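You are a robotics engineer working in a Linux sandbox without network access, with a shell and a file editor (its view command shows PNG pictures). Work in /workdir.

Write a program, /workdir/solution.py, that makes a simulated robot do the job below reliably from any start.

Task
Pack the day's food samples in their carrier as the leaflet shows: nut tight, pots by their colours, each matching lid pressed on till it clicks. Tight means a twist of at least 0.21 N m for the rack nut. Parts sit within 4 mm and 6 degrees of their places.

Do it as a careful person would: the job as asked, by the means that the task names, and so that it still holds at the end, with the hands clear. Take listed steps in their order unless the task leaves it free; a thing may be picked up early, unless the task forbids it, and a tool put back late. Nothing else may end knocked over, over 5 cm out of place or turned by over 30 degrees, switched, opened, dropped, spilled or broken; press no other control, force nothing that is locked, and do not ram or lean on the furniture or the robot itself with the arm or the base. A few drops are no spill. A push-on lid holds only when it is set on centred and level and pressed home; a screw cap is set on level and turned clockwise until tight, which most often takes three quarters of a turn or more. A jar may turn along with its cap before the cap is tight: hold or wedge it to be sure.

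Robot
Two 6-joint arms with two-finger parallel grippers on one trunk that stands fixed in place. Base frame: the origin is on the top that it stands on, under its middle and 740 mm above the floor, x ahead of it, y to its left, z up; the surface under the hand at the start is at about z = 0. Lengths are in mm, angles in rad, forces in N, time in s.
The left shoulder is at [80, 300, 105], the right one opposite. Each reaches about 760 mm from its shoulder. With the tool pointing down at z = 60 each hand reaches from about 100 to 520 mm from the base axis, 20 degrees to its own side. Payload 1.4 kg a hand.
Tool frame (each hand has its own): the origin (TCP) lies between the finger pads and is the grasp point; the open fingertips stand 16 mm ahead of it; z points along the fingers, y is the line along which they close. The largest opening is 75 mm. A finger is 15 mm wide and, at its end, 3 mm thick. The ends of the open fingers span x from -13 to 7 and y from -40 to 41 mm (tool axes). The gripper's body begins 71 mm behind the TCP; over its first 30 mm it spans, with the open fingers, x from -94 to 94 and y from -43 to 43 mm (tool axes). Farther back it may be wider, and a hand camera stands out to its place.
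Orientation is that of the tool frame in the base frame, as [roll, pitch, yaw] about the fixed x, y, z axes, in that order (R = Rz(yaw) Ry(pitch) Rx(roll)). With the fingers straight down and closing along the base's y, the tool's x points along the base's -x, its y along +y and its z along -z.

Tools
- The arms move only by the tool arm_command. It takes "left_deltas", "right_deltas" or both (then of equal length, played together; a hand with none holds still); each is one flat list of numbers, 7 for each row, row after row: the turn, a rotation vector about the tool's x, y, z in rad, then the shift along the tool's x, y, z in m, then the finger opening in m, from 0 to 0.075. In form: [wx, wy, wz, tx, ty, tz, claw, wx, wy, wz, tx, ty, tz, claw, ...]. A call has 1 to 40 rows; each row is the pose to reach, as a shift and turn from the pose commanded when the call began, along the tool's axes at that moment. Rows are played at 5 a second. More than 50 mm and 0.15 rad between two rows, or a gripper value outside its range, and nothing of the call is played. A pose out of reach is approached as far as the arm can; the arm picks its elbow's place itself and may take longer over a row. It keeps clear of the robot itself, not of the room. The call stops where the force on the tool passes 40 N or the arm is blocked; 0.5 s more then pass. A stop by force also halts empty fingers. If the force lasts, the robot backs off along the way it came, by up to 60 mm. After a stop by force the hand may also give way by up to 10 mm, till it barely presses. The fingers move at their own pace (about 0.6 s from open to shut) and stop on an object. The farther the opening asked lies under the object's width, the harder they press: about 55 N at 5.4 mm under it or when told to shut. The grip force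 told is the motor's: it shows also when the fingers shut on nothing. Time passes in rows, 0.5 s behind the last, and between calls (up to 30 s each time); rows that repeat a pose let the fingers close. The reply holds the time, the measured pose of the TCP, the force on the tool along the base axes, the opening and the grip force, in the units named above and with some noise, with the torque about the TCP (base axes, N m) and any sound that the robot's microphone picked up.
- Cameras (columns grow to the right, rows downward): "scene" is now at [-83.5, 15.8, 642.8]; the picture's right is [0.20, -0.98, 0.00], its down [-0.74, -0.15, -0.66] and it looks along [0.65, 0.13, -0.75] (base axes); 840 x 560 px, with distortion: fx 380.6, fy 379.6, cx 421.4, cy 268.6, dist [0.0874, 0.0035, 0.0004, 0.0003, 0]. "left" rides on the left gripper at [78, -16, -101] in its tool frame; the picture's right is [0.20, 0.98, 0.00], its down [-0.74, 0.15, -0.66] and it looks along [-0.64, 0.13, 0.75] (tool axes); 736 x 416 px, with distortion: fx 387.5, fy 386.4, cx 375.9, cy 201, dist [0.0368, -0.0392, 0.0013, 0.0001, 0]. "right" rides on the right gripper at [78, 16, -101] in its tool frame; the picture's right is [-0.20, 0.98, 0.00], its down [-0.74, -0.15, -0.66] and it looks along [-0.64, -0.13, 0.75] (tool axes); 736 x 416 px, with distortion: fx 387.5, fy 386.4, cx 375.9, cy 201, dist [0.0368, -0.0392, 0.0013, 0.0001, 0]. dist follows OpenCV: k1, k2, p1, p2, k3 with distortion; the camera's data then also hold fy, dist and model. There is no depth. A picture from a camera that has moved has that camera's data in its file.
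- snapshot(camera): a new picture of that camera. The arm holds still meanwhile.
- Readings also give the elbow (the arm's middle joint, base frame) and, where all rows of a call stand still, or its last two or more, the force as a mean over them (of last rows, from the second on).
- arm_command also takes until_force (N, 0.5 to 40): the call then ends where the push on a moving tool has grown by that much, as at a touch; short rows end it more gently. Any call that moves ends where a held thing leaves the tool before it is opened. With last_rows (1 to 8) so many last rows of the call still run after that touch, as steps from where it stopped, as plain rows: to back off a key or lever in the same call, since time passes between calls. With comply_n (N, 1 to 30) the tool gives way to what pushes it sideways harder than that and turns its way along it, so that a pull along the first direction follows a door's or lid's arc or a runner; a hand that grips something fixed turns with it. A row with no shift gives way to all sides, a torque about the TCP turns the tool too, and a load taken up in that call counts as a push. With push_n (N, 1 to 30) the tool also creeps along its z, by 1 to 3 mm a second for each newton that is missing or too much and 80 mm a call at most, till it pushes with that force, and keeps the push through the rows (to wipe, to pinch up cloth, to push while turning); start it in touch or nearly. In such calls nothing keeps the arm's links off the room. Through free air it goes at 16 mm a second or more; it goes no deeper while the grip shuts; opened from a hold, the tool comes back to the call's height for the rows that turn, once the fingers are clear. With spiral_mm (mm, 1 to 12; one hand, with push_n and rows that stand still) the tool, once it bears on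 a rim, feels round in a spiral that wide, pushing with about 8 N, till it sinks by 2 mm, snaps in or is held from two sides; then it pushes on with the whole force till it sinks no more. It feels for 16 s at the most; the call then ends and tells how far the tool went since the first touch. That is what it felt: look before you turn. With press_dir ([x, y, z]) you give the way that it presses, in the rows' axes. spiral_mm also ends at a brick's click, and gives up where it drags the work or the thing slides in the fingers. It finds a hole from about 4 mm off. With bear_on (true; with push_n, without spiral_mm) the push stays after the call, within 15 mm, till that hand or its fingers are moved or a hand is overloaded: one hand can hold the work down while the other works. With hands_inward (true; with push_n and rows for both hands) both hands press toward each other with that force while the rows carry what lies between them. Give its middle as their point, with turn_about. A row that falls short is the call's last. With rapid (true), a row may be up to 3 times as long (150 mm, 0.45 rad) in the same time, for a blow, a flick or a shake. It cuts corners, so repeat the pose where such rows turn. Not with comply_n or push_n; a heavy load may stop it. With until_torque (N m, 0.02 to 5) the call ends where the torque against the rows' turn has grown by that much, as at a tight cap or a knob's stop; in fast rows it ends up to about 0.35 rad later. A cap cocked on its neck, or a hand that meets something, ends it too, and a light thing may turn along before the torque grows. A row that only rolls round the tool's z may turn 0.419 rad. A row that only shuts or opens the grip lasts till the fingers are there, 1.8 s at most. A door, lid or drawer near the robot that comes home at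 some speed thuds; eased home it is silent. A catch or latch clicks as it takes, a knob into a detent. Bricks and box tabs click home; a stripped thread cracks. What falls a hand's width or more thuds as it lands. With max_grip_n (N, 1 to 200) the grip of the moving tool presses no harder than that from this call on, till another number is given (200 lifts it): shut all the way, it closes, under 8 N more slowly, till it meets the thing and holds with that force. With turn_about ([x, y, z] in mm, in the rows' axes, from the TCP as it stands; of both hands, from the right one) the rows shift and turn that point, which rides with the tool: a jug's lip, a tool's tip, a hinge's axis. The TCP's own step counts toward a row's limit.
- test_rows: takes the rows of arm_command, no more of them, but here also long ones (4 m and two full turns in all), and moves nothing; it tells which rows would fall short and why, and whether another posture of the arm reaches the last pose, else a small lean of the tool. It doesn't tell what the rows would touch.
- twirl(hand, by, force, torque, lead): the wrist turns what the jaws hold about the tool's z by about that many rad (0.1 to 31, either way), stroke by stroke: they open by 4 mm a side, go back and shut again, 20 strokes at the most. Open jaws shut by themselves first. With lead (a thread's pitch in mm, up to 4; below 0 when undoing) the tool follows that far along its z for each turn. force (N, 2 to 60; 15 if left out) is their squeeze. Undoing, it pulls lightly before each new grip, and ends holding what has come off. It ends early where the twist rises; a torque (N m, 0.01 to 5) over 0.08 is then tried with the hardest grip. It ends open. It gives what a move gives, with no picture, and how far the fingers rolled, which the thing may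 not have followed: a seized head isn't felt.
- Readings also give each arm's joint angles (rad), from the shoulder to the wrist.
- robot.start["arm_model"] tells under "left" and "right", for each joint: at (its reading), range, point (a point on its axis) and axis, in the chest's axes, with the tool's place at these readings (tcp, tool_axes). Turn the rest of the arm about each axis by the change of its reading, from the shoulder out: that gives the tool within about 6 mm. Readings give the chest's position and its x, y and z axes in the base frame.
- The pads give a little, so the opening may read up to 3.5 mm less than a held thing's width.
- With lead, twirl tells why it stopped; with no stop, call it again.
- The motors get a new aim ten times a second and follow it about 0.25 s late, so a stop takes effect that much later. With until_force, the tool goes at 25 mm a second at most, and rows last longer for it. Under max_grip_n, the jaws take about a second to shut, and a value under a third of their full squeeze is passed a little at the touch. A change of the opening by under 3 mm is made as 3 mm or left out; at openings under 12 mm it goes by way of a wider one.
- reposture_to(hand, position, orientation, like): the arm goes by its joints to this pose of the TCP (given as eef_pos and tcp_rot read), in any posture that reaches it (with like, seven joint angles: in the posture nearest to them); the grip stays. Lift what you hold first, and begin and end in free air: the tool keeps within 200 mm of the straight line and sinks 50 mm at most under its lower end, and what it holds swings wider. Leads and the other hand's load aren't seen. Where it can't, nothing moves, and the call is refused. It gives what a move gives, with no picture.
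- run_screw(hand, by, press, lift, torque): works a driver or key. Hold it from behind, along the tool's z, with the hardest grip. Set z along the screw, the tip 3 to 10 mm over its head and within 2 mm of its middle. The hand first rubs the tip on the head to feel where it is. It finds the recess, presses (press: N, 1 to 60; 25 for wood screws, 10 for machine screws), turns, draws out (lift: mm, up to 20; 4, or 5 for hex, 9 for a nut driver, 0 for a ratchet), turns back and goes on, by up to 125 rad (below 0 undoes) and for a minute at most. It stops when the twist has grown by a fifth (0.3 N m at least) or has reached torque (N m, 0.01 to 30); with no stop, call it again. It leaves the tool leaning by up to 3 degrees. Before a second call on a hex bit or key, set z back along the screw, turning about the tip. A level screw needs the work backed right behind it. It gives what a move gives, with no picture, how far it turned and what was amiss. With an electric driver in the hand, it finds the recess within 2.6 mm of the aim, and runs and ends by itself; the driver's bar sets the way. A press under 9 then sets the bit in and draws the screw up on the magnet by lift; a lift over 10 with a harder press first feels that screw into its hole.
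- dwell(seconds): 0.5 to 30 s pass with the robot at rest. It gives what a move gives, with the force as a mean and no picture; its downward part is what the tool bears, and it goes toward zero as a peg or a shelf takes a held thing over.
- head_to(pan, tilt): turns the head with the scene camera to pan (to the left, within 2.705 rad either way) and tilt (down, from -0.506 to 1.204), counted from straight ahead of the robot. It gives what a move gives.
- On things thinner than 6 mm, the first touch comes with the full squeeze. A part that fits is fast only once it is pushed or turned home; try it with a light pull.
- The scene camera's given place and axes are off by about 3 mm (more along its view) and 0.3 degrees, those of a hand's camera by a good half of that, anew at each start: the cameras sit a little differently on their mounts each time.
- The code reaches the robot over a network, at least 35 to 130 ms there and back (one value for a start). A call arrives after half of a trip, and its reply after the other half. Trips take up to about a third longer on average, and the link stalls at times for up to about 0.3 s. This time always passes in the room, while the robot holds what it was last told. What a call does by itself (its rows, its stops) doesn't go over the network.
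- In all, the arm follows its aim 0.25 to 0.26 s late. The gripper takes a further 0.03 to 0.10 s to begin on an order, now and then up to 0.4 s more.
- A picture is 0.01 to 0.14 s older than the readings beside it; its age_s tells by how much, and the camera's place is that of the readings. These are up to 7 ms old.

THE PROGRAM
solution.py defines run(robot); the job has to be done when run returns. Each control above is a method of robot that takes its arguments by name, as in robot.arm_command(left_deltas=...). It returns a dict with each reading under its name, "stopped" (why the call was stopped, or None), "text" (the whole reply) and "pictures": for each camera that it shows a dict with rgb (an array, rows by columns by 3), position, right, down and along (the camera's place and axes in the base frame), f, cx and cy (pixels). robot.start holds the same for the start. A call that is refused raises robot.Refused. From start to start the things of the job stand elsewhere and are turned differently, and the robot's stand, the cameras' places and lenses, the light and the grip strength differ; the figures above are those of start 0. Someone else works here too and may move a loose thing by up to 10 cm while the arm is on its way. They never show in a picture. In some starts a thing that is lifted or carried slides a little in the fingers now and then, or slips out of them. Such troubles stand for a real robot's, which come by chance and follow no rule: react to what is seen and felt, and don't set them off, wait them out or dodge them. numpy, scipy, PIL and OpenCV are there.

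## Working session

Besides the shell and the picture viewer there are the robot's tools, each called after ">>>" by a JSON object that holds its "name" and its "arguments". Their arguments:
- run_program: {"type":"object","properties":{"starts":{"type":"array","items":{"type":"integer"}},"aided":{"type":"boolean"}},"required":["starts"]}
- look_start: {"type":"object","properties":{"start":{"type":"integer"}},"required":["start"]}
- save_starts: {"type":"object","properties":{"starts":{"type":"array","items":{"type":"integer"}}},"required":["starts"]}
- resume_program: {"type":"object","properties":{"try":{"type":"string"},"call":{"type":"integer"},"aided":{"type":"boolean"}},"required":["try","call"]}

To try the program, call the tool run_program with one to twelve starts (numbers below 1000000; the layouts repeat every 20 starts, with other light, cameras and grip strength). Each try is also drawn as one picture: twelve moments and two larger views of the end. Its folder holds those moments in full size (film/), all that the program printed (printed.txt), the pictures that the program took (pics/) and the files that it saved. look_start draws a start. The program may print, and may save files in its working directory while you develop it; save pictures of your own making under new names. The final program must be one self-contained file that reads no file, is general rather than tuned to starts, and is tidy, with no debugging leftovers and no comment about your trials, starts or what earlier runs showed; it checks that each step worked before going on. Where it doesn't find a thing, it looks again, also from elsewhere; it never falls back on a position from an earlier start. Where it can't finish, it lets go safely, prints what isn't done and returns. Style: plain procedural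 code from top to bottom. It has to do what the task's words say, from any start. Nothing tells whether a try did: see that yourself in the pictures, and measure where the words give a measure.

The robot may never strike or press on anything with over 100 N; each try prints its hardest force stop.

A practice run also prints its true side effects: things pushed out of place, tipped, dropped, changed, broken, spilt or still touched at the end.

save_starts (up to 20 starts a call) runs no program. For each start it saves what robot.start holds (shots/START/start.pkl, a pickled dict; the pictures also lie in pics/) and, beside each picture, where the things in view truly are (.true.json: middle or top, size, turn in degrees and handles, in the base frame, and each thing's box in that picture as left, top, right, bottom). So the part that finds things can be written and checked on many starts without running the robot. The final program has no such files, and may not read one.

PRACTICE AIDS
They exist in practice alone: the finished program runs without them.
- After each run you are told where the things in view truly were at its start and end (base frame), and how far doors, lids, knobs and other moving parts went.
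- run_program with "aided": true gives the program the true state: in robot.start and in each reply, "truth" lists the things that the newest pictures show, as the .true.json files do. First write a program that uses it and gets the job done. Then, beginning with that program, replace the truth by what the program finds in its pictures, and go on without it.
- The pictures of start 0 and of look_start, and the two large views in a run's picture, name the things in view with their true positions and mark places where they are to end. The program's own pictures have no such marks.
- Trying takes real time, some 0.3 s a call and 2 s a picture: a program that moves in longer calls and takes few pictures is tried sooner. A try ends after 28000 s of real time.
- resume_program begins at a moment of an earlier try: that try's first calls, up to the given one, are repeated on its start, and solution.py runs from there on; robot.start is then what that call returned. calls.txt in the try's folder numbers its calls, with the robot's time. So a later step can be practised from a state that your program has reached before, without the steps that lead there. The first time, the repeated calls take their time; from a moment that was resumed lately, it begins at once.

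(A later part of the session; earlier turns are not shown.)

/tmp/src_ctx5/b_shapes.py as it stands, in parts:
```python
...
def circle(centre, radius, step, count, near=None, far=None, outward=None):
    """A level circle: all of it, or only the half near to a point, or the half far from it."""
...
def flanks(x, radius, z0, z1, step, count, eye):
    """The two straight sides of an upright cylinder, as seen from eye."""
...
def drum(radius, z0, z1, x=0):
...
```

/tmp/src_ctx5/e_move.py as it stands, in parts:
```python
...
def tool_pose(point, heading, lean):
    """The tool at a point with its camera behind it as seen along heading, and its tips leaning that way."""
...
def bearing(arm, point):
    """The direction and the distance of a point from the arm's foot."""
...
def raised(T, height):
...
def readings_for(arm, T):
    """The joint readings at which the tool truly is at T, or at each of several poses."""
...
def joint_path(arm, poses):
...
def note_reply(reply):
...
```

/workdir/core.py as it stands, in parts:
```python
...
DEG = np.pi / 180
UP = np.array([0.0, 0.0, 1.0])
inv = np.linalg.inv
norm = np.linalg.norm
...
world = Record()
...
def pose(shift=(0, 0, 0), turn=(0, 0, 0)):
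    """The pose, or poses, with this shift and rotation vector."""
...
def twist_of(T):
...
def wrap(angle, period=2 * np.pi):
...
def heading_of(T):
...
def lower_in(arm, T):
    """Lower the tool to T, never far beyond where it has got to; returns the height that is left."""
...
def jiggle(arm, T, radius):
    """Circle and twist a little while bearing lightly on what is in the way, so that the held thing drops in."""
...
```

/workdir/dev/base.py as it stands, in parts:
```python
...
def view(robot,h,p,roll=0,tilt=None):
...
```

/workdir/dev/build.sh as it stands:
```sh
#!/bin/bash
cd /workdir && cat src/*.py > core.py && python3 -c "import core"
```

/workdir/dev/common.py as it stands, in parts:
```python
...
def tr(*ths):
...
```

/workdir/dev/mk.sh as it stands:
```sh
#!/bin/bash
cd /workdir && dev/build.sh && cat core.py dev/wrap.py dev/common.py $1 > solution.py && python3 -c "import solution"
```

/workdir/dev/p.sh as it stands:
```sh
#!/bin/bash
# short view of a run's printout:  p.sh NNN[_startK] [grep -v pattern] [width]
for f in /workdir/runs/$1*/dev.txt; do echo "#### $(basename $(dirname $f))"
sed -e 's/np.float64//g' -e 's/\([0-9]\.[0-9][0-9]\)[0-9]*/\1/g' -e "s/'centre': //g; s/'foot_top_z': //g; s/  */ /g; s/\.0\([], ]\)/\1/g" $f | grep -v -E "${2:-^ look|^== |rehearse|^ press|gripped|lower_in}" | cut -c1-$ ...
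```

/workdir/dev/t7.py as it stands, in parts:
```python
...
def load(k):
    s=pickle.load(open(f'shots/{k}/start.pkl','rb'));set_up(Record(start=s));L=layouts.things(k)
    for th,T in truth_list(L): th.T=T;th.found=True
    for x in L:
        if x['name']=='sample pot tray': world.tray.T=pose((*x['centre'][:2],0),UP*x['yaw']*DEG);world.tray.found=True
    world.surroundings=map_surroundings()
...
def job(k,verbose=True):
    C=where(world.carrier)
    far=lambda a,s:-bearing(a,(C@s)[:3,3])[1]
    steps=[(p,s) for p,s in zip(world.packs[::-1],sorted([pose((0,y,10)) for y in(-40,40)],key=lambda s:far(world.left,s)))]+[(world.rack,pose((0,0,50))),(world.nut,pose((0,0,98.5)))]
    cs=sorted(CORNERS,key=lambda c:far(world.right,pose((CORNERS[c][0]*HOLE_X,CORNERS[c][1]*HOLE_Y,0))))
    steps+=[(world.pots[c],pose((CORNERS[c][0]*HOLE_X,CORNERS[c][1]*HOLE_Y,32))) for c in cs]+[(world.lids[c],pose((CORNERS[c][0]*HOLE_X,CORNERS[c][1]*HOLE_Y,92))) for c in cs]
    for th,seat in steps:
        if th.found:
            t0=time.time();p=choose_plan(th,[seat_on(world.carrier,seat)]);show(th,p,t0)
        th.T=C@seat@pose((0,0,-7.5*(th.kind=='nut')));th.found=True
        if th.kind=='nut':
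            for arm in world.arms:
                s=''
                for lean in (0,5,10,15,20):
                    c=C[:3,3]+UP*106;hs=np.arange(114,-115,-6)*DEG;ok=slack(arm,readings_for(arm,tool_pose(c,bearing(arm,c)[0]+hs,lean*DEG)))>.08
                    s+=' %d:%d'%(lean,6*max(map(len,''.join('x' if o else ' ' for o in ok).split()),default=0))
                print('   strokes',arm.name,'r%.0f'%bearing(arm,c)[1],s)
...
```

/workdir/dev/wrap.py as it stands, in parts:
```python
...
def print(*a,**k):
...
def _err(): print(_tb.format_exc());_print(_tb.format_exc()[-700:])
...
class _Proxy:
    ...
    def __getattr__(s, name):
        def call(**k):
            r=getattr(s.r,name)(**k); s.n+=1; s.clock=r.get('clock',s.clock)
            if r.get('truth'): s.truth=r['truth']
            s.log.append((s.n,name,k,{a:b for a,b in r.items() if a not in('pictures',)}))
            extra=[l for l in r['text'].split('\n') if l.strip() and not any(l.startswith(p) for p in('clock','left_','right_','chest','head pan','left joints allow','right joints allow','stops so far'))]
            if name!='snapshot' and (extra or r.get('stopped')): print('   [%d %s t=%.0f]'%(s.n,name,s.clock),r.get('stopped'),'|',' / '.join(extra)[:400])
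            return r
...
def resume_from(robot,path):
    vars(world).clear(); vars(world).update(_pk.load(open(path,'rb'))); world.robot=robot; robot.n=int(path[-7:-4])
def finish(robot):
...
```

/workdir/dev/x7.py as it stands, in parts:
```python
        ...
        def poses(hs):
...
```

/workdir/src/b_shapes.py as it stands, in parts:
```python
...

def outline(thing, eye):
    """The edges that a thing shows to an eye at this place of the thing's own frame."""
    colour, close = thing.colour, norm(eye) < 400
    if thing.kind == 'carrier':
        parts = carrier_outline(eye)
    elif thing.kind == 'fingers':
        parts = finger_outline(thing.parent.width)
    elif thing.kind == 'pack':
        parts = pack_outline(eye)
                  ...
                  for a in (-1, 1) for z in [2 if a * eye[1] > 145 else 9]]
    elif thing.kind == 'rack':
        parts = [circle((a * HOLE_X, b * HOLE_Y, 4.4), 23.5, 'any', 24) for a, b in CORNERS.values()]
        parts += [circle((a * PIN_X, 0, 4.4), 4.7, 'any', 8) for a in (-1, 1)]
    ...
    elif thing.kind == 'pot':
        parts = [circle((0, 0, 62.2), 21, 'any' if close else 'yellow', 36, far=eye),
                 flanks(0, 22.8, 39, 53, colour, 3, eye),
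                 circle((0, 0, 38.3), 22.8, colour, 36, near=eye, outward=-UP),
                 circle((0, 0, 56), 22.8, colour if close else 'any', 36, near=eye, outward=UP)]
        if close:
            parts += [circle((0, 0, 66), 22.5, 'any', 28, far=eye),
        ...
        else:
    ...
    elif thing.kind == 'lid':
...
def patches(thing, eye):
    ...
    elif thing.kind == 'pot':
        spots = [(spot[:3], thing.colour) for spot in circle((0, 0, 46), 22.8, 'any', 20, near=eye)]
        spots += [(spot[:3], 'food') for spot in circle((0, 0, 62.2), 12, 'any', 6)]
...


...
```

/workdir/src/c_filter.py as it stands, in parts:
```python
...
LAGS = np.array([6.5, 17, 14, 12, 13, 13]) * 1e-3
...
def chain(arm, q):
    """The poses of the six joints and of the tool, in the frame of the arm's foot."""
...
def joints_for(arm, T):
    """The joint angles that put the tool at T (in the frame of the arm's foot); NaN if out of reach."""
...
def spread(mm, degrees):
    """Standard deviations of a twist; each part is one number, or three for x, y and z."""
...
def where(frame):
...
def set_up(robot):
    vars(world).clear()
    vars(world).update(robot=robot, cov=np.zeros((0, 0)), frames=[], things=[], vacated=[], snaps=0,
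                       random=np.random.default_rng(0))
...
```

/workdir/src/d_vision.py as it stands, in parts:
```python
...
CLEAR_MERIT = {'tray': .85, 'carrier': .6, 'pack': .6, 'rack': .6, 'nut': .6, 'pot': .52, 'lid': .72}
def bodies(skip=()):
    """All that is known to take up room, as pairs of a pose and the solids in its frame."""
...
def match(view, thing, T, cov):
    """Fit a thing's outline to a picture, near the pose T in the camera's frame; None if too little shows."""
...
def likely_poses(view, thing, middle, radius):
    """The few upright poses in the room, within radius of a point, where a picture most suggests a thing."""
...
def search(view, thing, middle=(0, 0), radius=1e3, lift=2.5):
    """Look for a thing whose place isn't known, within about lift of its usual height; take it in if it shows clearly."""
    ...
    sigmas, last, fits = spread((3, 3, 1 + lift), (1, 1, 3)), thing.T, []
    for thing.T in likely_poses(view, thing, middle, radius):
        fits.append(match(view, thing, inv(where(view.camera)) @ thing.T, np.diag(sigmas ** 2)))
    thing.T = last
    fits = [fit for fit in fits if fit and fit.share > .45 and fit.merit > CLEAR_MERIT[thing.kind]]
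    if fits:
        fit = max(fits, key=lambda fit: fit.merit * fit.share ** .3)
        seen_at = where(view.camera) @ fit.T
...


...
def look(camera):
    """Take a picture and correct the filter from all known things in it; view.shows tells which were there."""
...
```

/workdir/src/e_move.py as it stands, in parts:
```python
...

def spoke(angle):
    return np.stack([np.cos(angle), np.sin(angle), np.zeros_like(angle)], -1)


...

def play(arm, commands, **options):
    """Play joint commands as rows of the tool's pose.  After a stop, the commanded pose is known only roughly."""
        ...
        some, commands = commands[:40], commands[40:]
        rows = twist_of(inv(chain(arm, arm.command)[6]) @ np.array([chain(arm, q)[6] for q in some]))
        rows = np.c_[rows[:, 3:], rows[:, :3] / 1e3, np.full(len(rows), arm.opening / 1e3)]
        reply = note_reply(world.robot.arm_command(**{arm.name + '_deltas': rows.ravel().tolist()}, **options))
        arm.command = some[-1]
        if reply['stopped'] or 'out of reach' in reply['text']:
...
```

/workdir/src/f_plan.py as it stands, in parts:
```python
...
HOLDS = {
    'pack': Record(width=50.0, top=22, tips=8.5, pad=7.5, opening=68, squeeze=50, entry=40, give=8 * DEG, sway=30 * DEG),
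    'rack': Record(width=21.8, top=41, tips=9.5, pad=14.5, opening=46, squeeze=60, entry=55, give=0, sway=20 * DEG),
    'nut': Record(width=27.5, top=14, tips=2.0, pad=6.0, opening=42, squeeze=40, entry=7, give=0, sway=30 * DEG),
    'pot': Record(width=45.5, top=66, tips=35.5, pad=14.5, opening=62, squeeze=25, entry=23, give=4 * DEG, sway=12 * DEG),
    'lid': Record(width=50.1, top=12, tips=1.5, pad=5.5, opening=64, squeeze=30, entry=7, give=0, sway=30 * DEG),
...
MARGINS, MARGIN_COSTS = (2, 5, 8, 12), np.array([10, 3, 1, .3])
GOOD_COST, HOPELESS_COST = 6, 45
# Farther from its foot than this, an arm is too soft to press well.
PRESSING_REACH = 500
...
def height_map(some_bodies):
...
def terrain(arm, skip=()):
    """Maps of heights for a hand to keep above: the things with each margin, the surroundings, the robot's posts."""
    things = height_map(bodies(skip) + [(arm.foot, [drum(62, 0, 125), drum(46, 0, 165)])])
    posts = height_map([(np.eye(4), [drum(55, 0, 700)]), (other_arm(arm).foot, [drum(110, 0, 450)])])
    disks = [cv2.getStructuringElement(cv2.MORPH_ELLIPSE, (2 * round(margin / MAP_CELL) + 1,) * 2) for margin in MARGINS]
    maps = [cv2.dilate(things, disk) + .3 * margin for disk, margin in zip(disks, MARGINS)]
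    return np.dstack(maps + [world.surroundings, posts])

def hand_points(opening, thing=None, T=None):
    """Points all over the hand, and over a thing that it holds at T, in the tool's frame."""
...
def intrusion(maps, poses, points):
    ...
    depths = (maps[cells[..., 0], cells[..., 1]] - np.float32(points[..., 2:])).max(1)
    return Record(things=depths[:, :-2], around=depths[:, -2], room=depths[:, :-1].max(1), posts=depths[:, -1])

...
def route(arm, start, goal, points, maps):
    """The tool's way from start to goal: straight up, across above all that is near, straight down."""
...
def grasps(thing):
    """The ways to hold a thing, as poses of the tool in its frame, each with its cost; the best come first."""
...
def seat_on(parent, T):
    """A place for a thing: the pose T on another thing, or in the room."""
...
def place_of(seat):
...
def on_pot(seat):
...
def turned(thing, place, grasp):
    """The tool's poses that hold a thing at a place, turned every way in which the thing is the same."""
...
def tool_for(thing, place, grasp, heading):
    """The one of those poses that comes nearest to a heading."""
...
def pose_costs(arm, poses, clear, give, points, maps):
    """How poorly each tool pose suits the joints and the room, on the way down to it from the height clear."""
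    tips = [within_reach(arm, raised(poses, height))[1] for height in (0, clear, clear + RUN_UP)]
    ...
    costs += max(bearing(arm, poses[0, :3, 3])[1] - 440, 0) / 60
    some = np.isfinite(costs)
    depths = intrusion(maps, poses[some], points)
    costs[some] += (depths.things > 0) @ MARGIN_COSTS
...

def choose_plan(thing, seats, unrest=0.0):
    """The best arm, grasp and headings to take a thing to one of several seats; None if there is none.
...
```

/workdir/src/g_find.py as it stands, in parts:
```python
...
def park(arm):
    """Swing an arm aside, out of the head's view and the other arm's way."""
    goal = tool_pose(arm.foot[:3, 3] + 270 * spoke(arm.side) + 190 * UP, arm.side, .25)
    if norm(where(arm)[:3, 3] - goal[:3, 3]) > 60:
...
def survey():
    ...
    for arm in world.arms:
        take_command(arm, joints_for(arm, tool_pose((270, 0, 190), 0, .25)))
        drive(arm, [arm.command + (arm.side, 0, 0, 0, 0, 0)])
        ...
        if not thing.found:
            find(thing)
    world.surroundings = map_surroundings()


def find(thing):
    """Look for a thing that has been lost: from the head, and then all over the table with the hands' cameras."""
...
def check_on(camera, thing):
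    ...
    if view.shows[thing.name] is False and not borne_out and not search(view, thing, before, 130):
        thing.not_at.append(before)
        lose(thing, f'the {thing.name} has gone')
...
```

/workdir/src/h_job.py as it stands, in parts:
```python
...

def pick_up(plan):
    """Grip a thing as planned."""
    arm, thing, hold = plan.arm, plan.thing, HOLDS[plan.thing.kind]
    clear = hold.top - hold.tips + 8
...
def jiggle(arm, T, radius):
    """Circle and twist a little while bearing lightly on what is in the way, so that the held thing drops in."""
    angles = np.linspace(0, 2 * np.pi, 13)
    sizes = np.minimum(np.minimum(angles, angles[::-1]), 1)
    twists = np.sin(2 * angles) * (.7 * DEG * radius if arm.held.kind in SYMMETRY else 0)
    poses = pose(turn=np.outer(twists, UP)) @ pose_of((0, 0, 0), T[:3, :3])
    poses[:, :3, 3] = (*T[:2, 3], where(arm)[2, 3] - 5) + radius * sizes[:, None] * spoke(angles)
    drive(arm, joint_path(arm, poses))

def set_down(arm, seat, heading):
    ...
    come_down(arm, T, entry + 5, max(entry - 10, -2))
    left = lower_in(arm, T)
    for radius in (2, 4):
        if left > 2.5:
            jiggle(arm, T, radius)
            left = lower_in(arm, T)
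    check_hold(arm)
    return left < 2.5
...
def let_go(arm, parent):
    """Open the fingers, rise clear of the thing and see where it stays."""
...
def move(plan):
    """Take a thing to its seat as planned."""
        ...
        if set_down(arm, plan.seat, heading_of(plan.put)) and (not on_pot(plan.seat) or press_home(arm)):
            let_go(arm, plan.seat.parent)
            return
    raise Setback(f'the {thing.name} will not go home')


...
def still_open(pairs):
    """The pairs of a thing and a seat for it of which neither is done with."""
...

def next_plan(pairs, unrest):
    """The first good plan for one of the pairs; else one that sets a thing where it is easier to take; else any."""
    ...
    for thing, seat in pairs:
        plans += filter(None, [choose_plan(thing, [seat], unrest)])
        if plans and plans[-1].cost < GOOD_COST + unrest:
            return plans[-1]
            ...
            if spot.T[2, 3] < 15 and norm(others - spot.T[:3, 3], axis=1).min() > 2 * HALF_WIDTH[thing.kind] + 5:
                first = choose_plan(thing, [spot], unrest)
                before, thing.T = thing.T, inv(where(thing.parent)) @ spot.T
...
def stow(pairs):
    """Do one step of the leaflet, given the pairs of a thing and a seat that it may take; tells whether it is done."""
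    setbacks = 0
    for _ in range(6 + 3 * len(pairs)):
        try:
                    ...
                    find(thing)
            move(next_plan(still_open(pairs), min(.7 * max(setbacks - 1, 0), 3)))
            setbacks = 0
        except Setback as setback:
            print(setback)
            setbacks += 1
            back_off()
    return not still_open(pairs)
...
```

View /workdir/v/m.png

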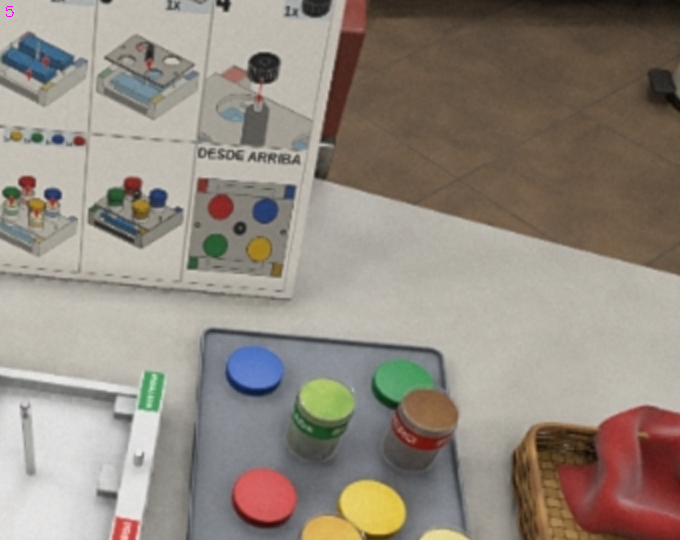

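```bash
cd /workdir && cat > dev/ed.py <<'EOF'
def sub(path, old, new, count=1):
    s=open(path).read()
    assert old in s, (path, old)
    open(path,'w').write(s.replace(old,new,count))
EOF
python3 - <<'EOF'
import sys; sys.path.insert(0,'dev')
from ed import sub
sub('src/g_find.py', "thing.not_at.append(before)", "thing.not_at.append(before[:2])")
sub('src/b_shapes.py', '''        parts = [circle((0, 0, 62.2), 21, 'any' if close else 'yellow', 36, far=eye),
                 flanks(0, 22.8, 39, 53, colour, 3, eye),
                 circle((0, 0, 38.3), 22.8, colour, 36, near=eye, outward=-UP),
                 circle((0, 0, 56), 22.8, colour if close else 'any', 36, near=eye, outward=UP)]
''', '''        parts = [circle((0, 0, 62.2), 21, 'any' if close else 'yellow', 36, far=eye)]
        if band_shows(eye):
            parts += [flanks(0, 22.8, 39, 53, colour, 3, eye),
                      circle((0, 0, 38.3), 22.8, colour, 36, near=eye, outward=-UP),
                      circle((0, 0, 56), 22.8, colour if close else 'any', 36, near=eye, outward=UP)]
''')
sub('src/b_shapes.py', '''def outline(thing, eye):''', '''def band_shows(eye):
    """Whether the coloured band round a pot can be made out; from straight above it can't."""
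    return norm(eye[:2]) - 23 > .15 * (eye[2] - 46)


def outline(thing, eye):''')
sub('src/b_shapes.py', "circle((0, 0, 46), 22.8, 'any', 20, near=eye)]", "circle((0, 0, 46), 22.8, 'any', 20, near=eye) if band_shows(eye)]")
sub('src/b_shapes.py', '''        spots = [(spot[:3], thing.colour) for spot in circle((0, 0, 46), 22.8, 'any', 20, near=eye) if band_shows(eye)]
        spots += [(spot[:3], 'food') for spot in circle((0, 0, 62.2), 12, 'any', 6)]
''', '''        spots = [(spot[:3], 'food') for spot in circle((0, 0, 62.2), 12, 'any', 6)]
        if band_shows(eye):
            spots += [(spot[:3], thing.colour) for spot in circle((0, 0, 46), 22.8, 'any', 20, near=eye)]
''')
# a pot that is searched for has to show its band
sub('src/d_vision.py', '''    fits = [fit for fit in fits if fit and fit.share > .45 and fit.merit > CLEAR_MERIT[thing.kind]]
''', '''    fits = [fit for fit in fits if fit and fit.share > .45 and fit.merit > CLEAR_MERIT[thing.kind]
            and (thing.kind != 'pot' or band_shows(inv(fit.T)[:3, 3]))]
''')
sub('src/d_vision.py', '''    for thing.T in likely_poses(view, thing, middle, radius):
        fits.append(match(view, thing, inv(where(view.camera)) @ thing.T, np.diag(sigmas ** 2)))
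''', '''    for T in likely_poses(view, thing, middle, radius):
        thing.T = T  # what stands on it goes along, and hides the right parts of it
        fits.append(match(view, thing, inv(where(view.camera)) @ T, np.diag(sigmas ** 2)))
''')
sub('src/h_job.py', '''    """Circle and twist a little while bearing lightly on what is in the way, so that the held thing drops in."""
''', '''    """Circle and twist a little while bearing lightly on what is in the way, so that the held thing drops in.

    The touch pushes the soft arm aside, so the circle's middle is set off the other way.
    """
    now = where(arm)[:3, 3]
    middle = np.r_[T[:2, 3] - np.clip(now[:2] - T[:2, 3], -5, 5), now[2] - 5]
''')
sub('src/h_job.py', "poses[:, :3, 3] = (*T[:2, 3], where(arm)[2, 3] - 5) + radius", "poses[:, :3, 3] = middle + radius")

# rows, and the guard
sub('src/e_move.py', '''def play(arm, commands, **options):''', '''def rows_for(arm, commands, opening):
    """Joint commands as the robot takes them: rows of the tool's turn and shift from its commanded pose."""
    rows = twist_of(inv(chain(arm, arm.command)[6]) @ np.array([chain(arm, q)[6] for q in commands]))
    rows = np.c_[rows[:, 3:], rows[:, :3] / 1e3, np.full(len(rows), opening / 1e3)]
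    return {arm.name + '_deltas': rows.ravel().tolist()}


def play(arm, commands, **options):''')
sub('src/e_move.py', '''        rows = twist_of(inv(chain(arm, arm.command)[6]) @ np.array([chain(arm, q)[6] for q in some]))
        rows = np.c_[rows[:, 3:], rows[:, :3] / 1e3, np.full(len(rows), arm.opening / 1e3)]
        reply = note_reply(world.robot.arm_command(**{arm.name + '_deltas': rows.ravel().tolist()}, **options))
''', '''        reply = note_reply(world.robot.arm_command(**rows_for(arm, some, arm.opening), **options))
''')
sub('src/e_move.py', '''def spoke(angle):''', '''def ready_pose(arm, direction):
    """The tool held high and clear of the arm, in a direction from its foot."""
    return tool_pose(arm.foot[:3, 3] + 270 * spoke(direction) + 190 * UP, direction, .25)


def spoke(angle):''')
sub('src/g_find.py', "goal = tool_pose(arm.foot[:3, 3] + 270 * spoke(arm.side) + 190 * UP, arm.side, .25)", "goal = ready_pose(arm, arm.side)")
sub('src/g_find.py', "joints_for(arm, tool_pose((270, 0, 190), 0, .25))", "joints_for(arm, inv(arm.foot) @ ready_pose(arm, 0.0))")
sub('src/g_find.py', '''            find(thing)
    world.surroundings''', '''            find(thing)
    if not world.tray.found:
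        search(look(world.scene), world.tray, middles[1], 70, lift=.5)
    world.surroundings''')
s=open('src/f_plan.py').read()
a=s.index('def choose_plan')
s=s[:a]+'''def meets_itself(arm, T, opening):
    """Whether the robot would refuse to bring the tool down to T, or a little farther, for fear of meeting itself."""
    direction, distance = bearing(arm, T[:3, 3])
    if distance > 200:
        return False
    path = joint_path(arm, raised(T, [50, 25, -2]))
    path += 1.5 * LAGS * np.sign(path[-1] - path[-2])
    rows = rows_for(arm, [readings_for(arm, ready_pose(arm, direction)), *path], opening)
    return 'fall short' in world.robot.test_rows(**rows)['text']


def cheapest(arm, poses, costs, limit, opening):
    """The two best poses that cost less than a limit, as pairs of the cost and the pose."""
    best = []
    for cost, T in zip(np.sort(costs), poses[np.argsort(costs)]):
        if cost < limit and (len(best) < 2 or cost < best[1][0]):
            best = sorted(best + [(cost + 12 * meets_itself(arm, T, opening), T)], key=lambda way: way[0])[:2]
    return best


def choose_plan(thing, seat):
    """The best arm, grasp and headings to take a thing to a seat; None if there is none."""
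    hold, plans = HOLDS[thing.kind], []
    maps = {arm.name: terrain(arm, [thing]) for arm in world.arms}
    for (grasp, cost), arm, opening in itertools.product(grasps(thing), world.arms, (hold.opening, hold.width + 7)):
        cost += .25 * (hold.opening - opening)
        if on_pot(seat):
            cost += max(bearing(arm, place_of(seat)[:3, 3])[1] - PRESSING_REACH, 0) / 6
        limit = min([plan.cost + 1 for plan in plans] + [HOPELESS_COST]) - cost
        if limit < 0 or bearing(arm, where(thing)[:3, 3])[1] > 620:
            continue
        points, picks, puts = hand_points(opening), turned(thing, where(thing), grasp), turned(thing, place_of(seat), grasp)
        pick_costs = pose_costs(arm, picks, hold.top - hold.tips + 6, 12 * DEG, points, maps[arm.name])
        if pick_costs.min() > limit:
            continue
        put_costs = pose_costs(arm, puts, hold.entry + 5, hold.give, points, maps[arm.name])
        for (pick_cost, pick), (put_cost, put) in itertools.product(
                cheapest(arm, picks, pick_costs, limit - put_costs.min(), opening),
                cheapest(arm, puts, put_costs, limit - pick_costs.min(), opening)):
            plans.append(Record(thing=thing, arm=arm, grasp=grasp, opening=opening, seat=seat, pick=pick, put=put,
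                                cost=cost + pick_cost + put_cost))
    for plan in sorted(plans, key=lambda plan: plan.cost)[:20]:
        points = hand_points(hold.width, thing, inv(plan.grasp))
        plan.way = route(plan.arm, plan.pick, raised(plan.put, hold.entry + 5), points, maps[plan.arm.name])
        if plan.way.tip <= hold.sway and plan.cost < HOPELESS_COST:
            return plan
    return None


'''
open('src/f_plan.py','w').write(s)
sub('src/f_plan.py', '''    some = np.isfinite(costs)
''', '''    for failed in world.failures:
        costs += 3 * np.exp(-np.sum((twist_of(inv(failed) @ poses) / spread(20, 20)) ** 2, 1))
    some = np.isfinite(costs)
''')
sub('src/f_plan.py', '''"""How poorly each tool pose suits the joints and the room, on the way down to it from the height clear."""''',
 '''"""How poorly each tool pose suits the joints and the room, from the height clear down; failures tell, too."""''')
sub('src/f_plan.py', "[drum(62, 0, 125), drum(46, 0, 165)]", "[drum(58, 0, 125), drum(42, 0, 165)]")
sub('src/c_filter.py', "vacated=[], snaps=0,", "vacated=[], failures=[], snaps=0,")
sub('src/h_job.py', '''    pick_up(plan)
    plan.snaps = world.snaps
''', '''    world.failures.append(plan.pick)  # a pose counts as failed till it has worked
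    pick_up(plan)
    world.failures[-1], plan.snaps = plan.put, world.snaps
''')
sub('src/h_job.py', '''            let_go(arm, plan.seat.parent)
            return
''', '''            let_go(arm, plan.seat.parent)
            world.failures.pop()
            return
''')
s=open('src/h_job.py').read()
s=s.replace('def next_plan(pairs, unrest)','def next_plan(pairs)').replace('[seat], unrest)','seat)').replace('[spot], unrest)','spot)').replace('GOOD_COST + unrest','GOOD_COST')
s=s.replace('    setbacks = 0\n    for _ in range(6','    for _ in range(6').replace('move(next_plan(still_open(pairs), min(.7 * max(setbacks - 1, 0), 3)))\n            setbacks = 0\n','move(next_plan(still_open(pairs)))\n').replace('            setbacks += 1\n','')
open('src/h_job.py','w').write(s)
sub('dev/t7.py',"choose_plan(th,[seat_on(world.carrier,seat)])","choose_plan(th,seat_on(world.carrier,seat))")
sub('dev/t7.py',"set_up(Record(start=s))","set_up(Record(start=s,test_rows=lambda **k:(print('.',end=''),{'text':''})[1]))")
sub('dev/wrap.py',"if name!='snapshot' and","if name not in('snapshot','test_rows') and")
sub('dev/wrap.py',"world.robot=robot; robot.n","vars(world).setdefault('failures',[]); world.robot=robot; robot.n")
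EOF
grep -n 'unrest\|setbacks' src/*.py; dev/mk.sh dev/x0.py && python3 dev/t7.py 19 && python3 dev/v.py 022_start13 348 355 362; grep -n 'checkpoint.*jiggle' runs/022_start13/dev.txt
```

```text
19
........   cold pack 2  left  lean  0 shift 24 pick r195 h -58 put r425 h  77 cost 2.8 tip 6 top 146  3.0s
......   cold pack 1  left  lean -10 shift 20 pick r120 h -51 put r346 h  75 cost 20.9 tip 20 top 163  4.9s
   rack         left  lean 10 shift -0 pick r286 h  16 put r380 h -11 cost 0.7 tip 0 top 145  1.8s
...........   nut          right lean  5 shift -1 pick r137 h  62 put r334 h  -4 cost 0.9 tip 0 top 138  0.7s
   strokes left r381  0:234 5:234 10:234 15:222 20:198
   strokes right r335  0:234 5:234 10:234 15:222 20:222
   green pot    right lean  5 shift -0 pick r232 h  -7 put r396 h  -5 cost 0.5 tip 6 top 172  0.6s
   red pot      right lean  5 shift -0 pick r235 h  -3 put r356 h -10 cost 0.3 tip 0 top 120  0.5s
....   yellow pot   right lean -10 shift  0 pick r112 h  56 put r325 h  90 cost 1.6 tip 0 top 134  0.6s
........   blue pot     right lean -15 shift  1 pick r105 h  58 put r275 h-123 cost 2.4 tip 0 top 121  0.7s
   green lid    right lean 10 shift -2 pick r304 h -81 put r394 h  -5 cost 1.7 tip 0 top 137  0.7s
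................   red lid      right lean  5 shift -1 pick r178 h   7 put r355 h   5 cost 0.6 tip 0 top 126  0.6s
...............   yellow lid   right lean  5 shift -1 pick r165 h -40 put r325 h   0 cost 0.7 tip 0 top 137  0.6s
   blue lid     right lean  0 shift -0 pick r310 h 105 put r275 h  -3 cost 0.8 tip 0 top 126  0.6s
348 {'red lid': True, 'yellow lid': True, 'blue pot': True, 'pot tray': True}
355 {'red lid': True, 'yellow lid': True, 'blue pot': True, 'pot tray': True}
362 {'red lid': True, 'yellow lid': True, 'blue pot': True, 'pot tray': True}
47:== checkpoint 51 jiggle t=184 cpu 41
50:== checkpoint 56 jiggle t=195 cpu 41
64:== checkpoint 75 jiggle t=238 cpu 45
67:== checkpoint 77 jiggle t=243 cpu 45
81:== checkpoint 89 jiggle t=273 cpu 49
84:== checkpoint 91 jiggle t=278 cpu 49
```

```bash
cd /workdir && python3 - <<'EOF'
import sys; sys.path.insert(0,'dev')
from ed import sub
sub('src/f_plan.py', '''the things with each margin, the surroundings, the robot's posts."""
    things = height_map(bodies(skip) + [(arm.foot, [drum(58, 0, 125), drum(42, 0, 165)])])
''', '''things with each margin, surroundings, own shoulder, other posts."""
    things = height_map(bodies(skip))
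    shoulder = height_map([(arm.foot, [drum(74, 0, 125), drum(56, 0, 165)])])
''')
sub('src/f_plan.py', "[world.surroundings, posts]", "[world.surroundings, shoulder, posts]")
sub('src/f_plan.py', "things=depths[:, :-2], around=depths[:, -2]", "things=depths[:, :-3], around=depths[:, -3]")
EOF
cat > dev/x11.py <<'EOF'
def run(robot):
    n=int(open('/workdir/dev/n.txt').read())
    robot=_Proxy(robot);resume_from(robot,'/workdir/runs/022_start13/state_%03d.pkl'%n)
    try:
        arm=world.left;p=arm.plan;T=tool_for(arm.held,place_of(p.seat),inv(arm.held.T),heading_of(p.put))
        for r in (2,4):
            jiggle(arm,T,r);left=lower_in(arm,T);look(arm.camera);tr(arm.held)
            if left<2.5: break
    except Exception: _err()
EOF
echo 51 > dev/n.txt; dev/mk.sh dev/x11.py; python3 dev/t7.py 19 13 | grep 'pack\|blue pot\|yellow pot'
```

```text
........   cold pack 2  left  lean  0 shift 24 pick r195 h -58 put r425 h  77 cost 2.8 tip 6 top 146  3.4s
.........   cold pack 1  left  lean  0 shift 24 pick r123 h -49 put r337 h -98 cost 1.4 tip 16 top 175  2.4s
............   yellow pot   right lean  0 shift -0 pick r112 h  -3 put r325 h  45 cost 0.2 tip 0 top 129  0.6s
............   blue pot     right lean  5 shift -0 pick r104 h  -2 put r275 h  -3 cost 0.3 tip 0 top 120  0.5s
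.......   cold pack 2  left  lean  5 shift 29 pick r198 h -56 put r422 h -28 cost 2.8 tip 6 top 145  2.8s
.........   cold pack 1  left  lean  0 shift 24 pick r139 h -42 put r386 h -18 cost 1.0 tip 8 top 169  1.3s
..............   blue pot     right lean  0 shift -0 pick r104 h  -2 put r357 h  79 cost 0.4 tip 0 top 135  0.6s
```

>>> {"name": "resume_program", "arguments": {"try": "022_start13", "call": 51, "aided": true}}

```text
start 13: the program ran to its end; ended at 200 s after 8 calls; force stops 0; side effects: cold pack1 is still touched; picture: runs/023_start13/film.png
truly, at the start (base frame, mm): sample carrier middle [263.0, -19.0, 53.0], turned 98.0 degrees; cold pack middle [153.0, 220.0, 15.0], turned -90.0 degrees; cold pack middle [225.0, 220.0, 15.0], turned -90.0 degrees; pot rack middle [335.0, 220.0, 33.0], turned -90.0 degrees; lentil sample pot middle [290.0, -350.0, 37.0], turned -90.0 degrees; omelette sample pot middle [160.0, -270.0, 37.0], turned -90.0 degrees; salad sample pot middle [290.0, -270.0, 37.0], turned -90.0 degrees; rack nut middle [160.0, -205.0, 11.0], turned -90.0 degrees; red pot lid middle [225.0, -230.0, 10.0], turned -90.0 degrees; blue pot lid middle [370.0, -198.0, 10.0], turned 1.0 degrees; green pot lid middle [360.0, -350.0, 10.0], turned -90.0 degrees; yellow pot lid middle [225.0, -315.0, 10.0], turned -90.0 degrees; sample pot tray middle [265.0, -280.0, 5.0], turned -90.0 degrees; teal t-shirt middle [357.0, 459.0, 48.0], its own corners (two of the hem, then the upper outer ends) [[366.0, 365.0, 8.0], [339.0, 469.0, 6.0], [486.0, 378.0, 16.0], [298.0, 390.0, 5.0]], the middle of its top edge [390.0, 569.0, 9.0], 12% lying open; cold pack tray middle [265.0, 220.0, 6.0], turned -90.0 degrees; laundry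 basket middle [380.0, 467.0, 43.0], turned -90.0 degrees
truly, at the end (base frame, mm): sample carrier middle [263.0, -19.0, 53.0], turned 98.0 degrees; cold pack middle [153.0, 220.0, 15.0], turned -90.0 degrees; cold pack middle [303.0, -14.0, 22.0], turned -82.0 degrees; pot rack middle [335.0, 220.0, 33.0], turned -90.0 degrees; lentil sample pot middle [290.0, -350.0, 37.0], turned -90.0 degrees; omelette sample pot middle [160.0, -270.0, 37.0], turned -90.0 degrees; salad sample pot middle [290.0, -270.0, 37.0], turned -90.0 degrees; custard sample pot middle [160.0, -350.0, 37.0], turned -90.0 degrees; rack nut middle [160.0, -205.0, 11.0], turned -90.0 degrees; red pot lid middle [225.0, -230.0, 10.0], turned -90.0 degrees; blue pot lid middle [370.0, -198.0, 10.0], turned 1.0 degrees; green pot lid middle [360.0, -350.0, 10.0], turned -90.0 degrees; yellow pot lid middle [225.0, -315.0, 10.0], turned -90.0 degrees; red napkin middle [223.0, -545.0, 25.0], its own corners [[170.0, -453.0, 6.0], [170.0, -598.0, 7.0], [250.0, -637.0, 49.0], [284.0, -457.0, 6.0]], 35% lying open; cane basket middle [195.0, -528.0, 20.0], turned -90.0 degrees; leaflet middle [527.0, -43.0, 133.0], turned -89.0 degrees
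```

```bash
cd /workdir && dev/p.sh 023 'zzz' 200; dev/mk.sh dev/x0.py
```

```text
#### 023_start13
JIGGLE cold pack 1 2
== checkpoint 51 jiggle t=0 cpu 1
 lower_in left 11.2 off [-2.2 0.5 11.2]
 look 56 left: carrier 0.84/0.4 0.7,0.1 | cp1 0.94/0.5 0.1,0.2 | blid 1.00/0.5 0.1,0 | nut 0.86/0.6 0.2,0.1
 cold pack 1: true [300, -13] z[22, 44] yaw -82 tilt 0 est [299.7 -11.8 21.4] yaw 97.7
JIGGLE cold pack 1 4
== checkpoint 56 jiggle t=193 cpu 1
 lower_in left 1 off [0.6 0.6 1. ]
 look 59 left: carrier 0.82/0.3 0.9,0.1 | cp1 0.92/0.5 0.1,0.1 | blid 1.00/0.4 0.1,0 | nut 0.86/0.3 0.2,0.1
 cold pack 1: true [303, -14] z[10, 34] yaw -82 tilt 1 est [302.3 -11.6 10.2] yaw 97.9
```

```bash
cd /workdir && python3 - <<'EOF'
import sys; sys.path.insert(0,'dev')
from ed import sub
sub('src/h_job.py', '''    left = lower_in(arm, T)
    for radius in (2, 4):
        if left > 2.5:
            jiggle(arm, T, radius)
            left = lower_in(arm, T)
''', '''    left, radius = lower_in(arm, T), 2
    while left > 2.5 and radius <= 4:
        jiggle(arm, T, radius)
        left, before = lower_in(arm, T), left
        radius = 2 if left < before - 8 else radius + 2
''')
EOF
dev/mk.sh dev/x0.py
```

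```text
(no output)
```

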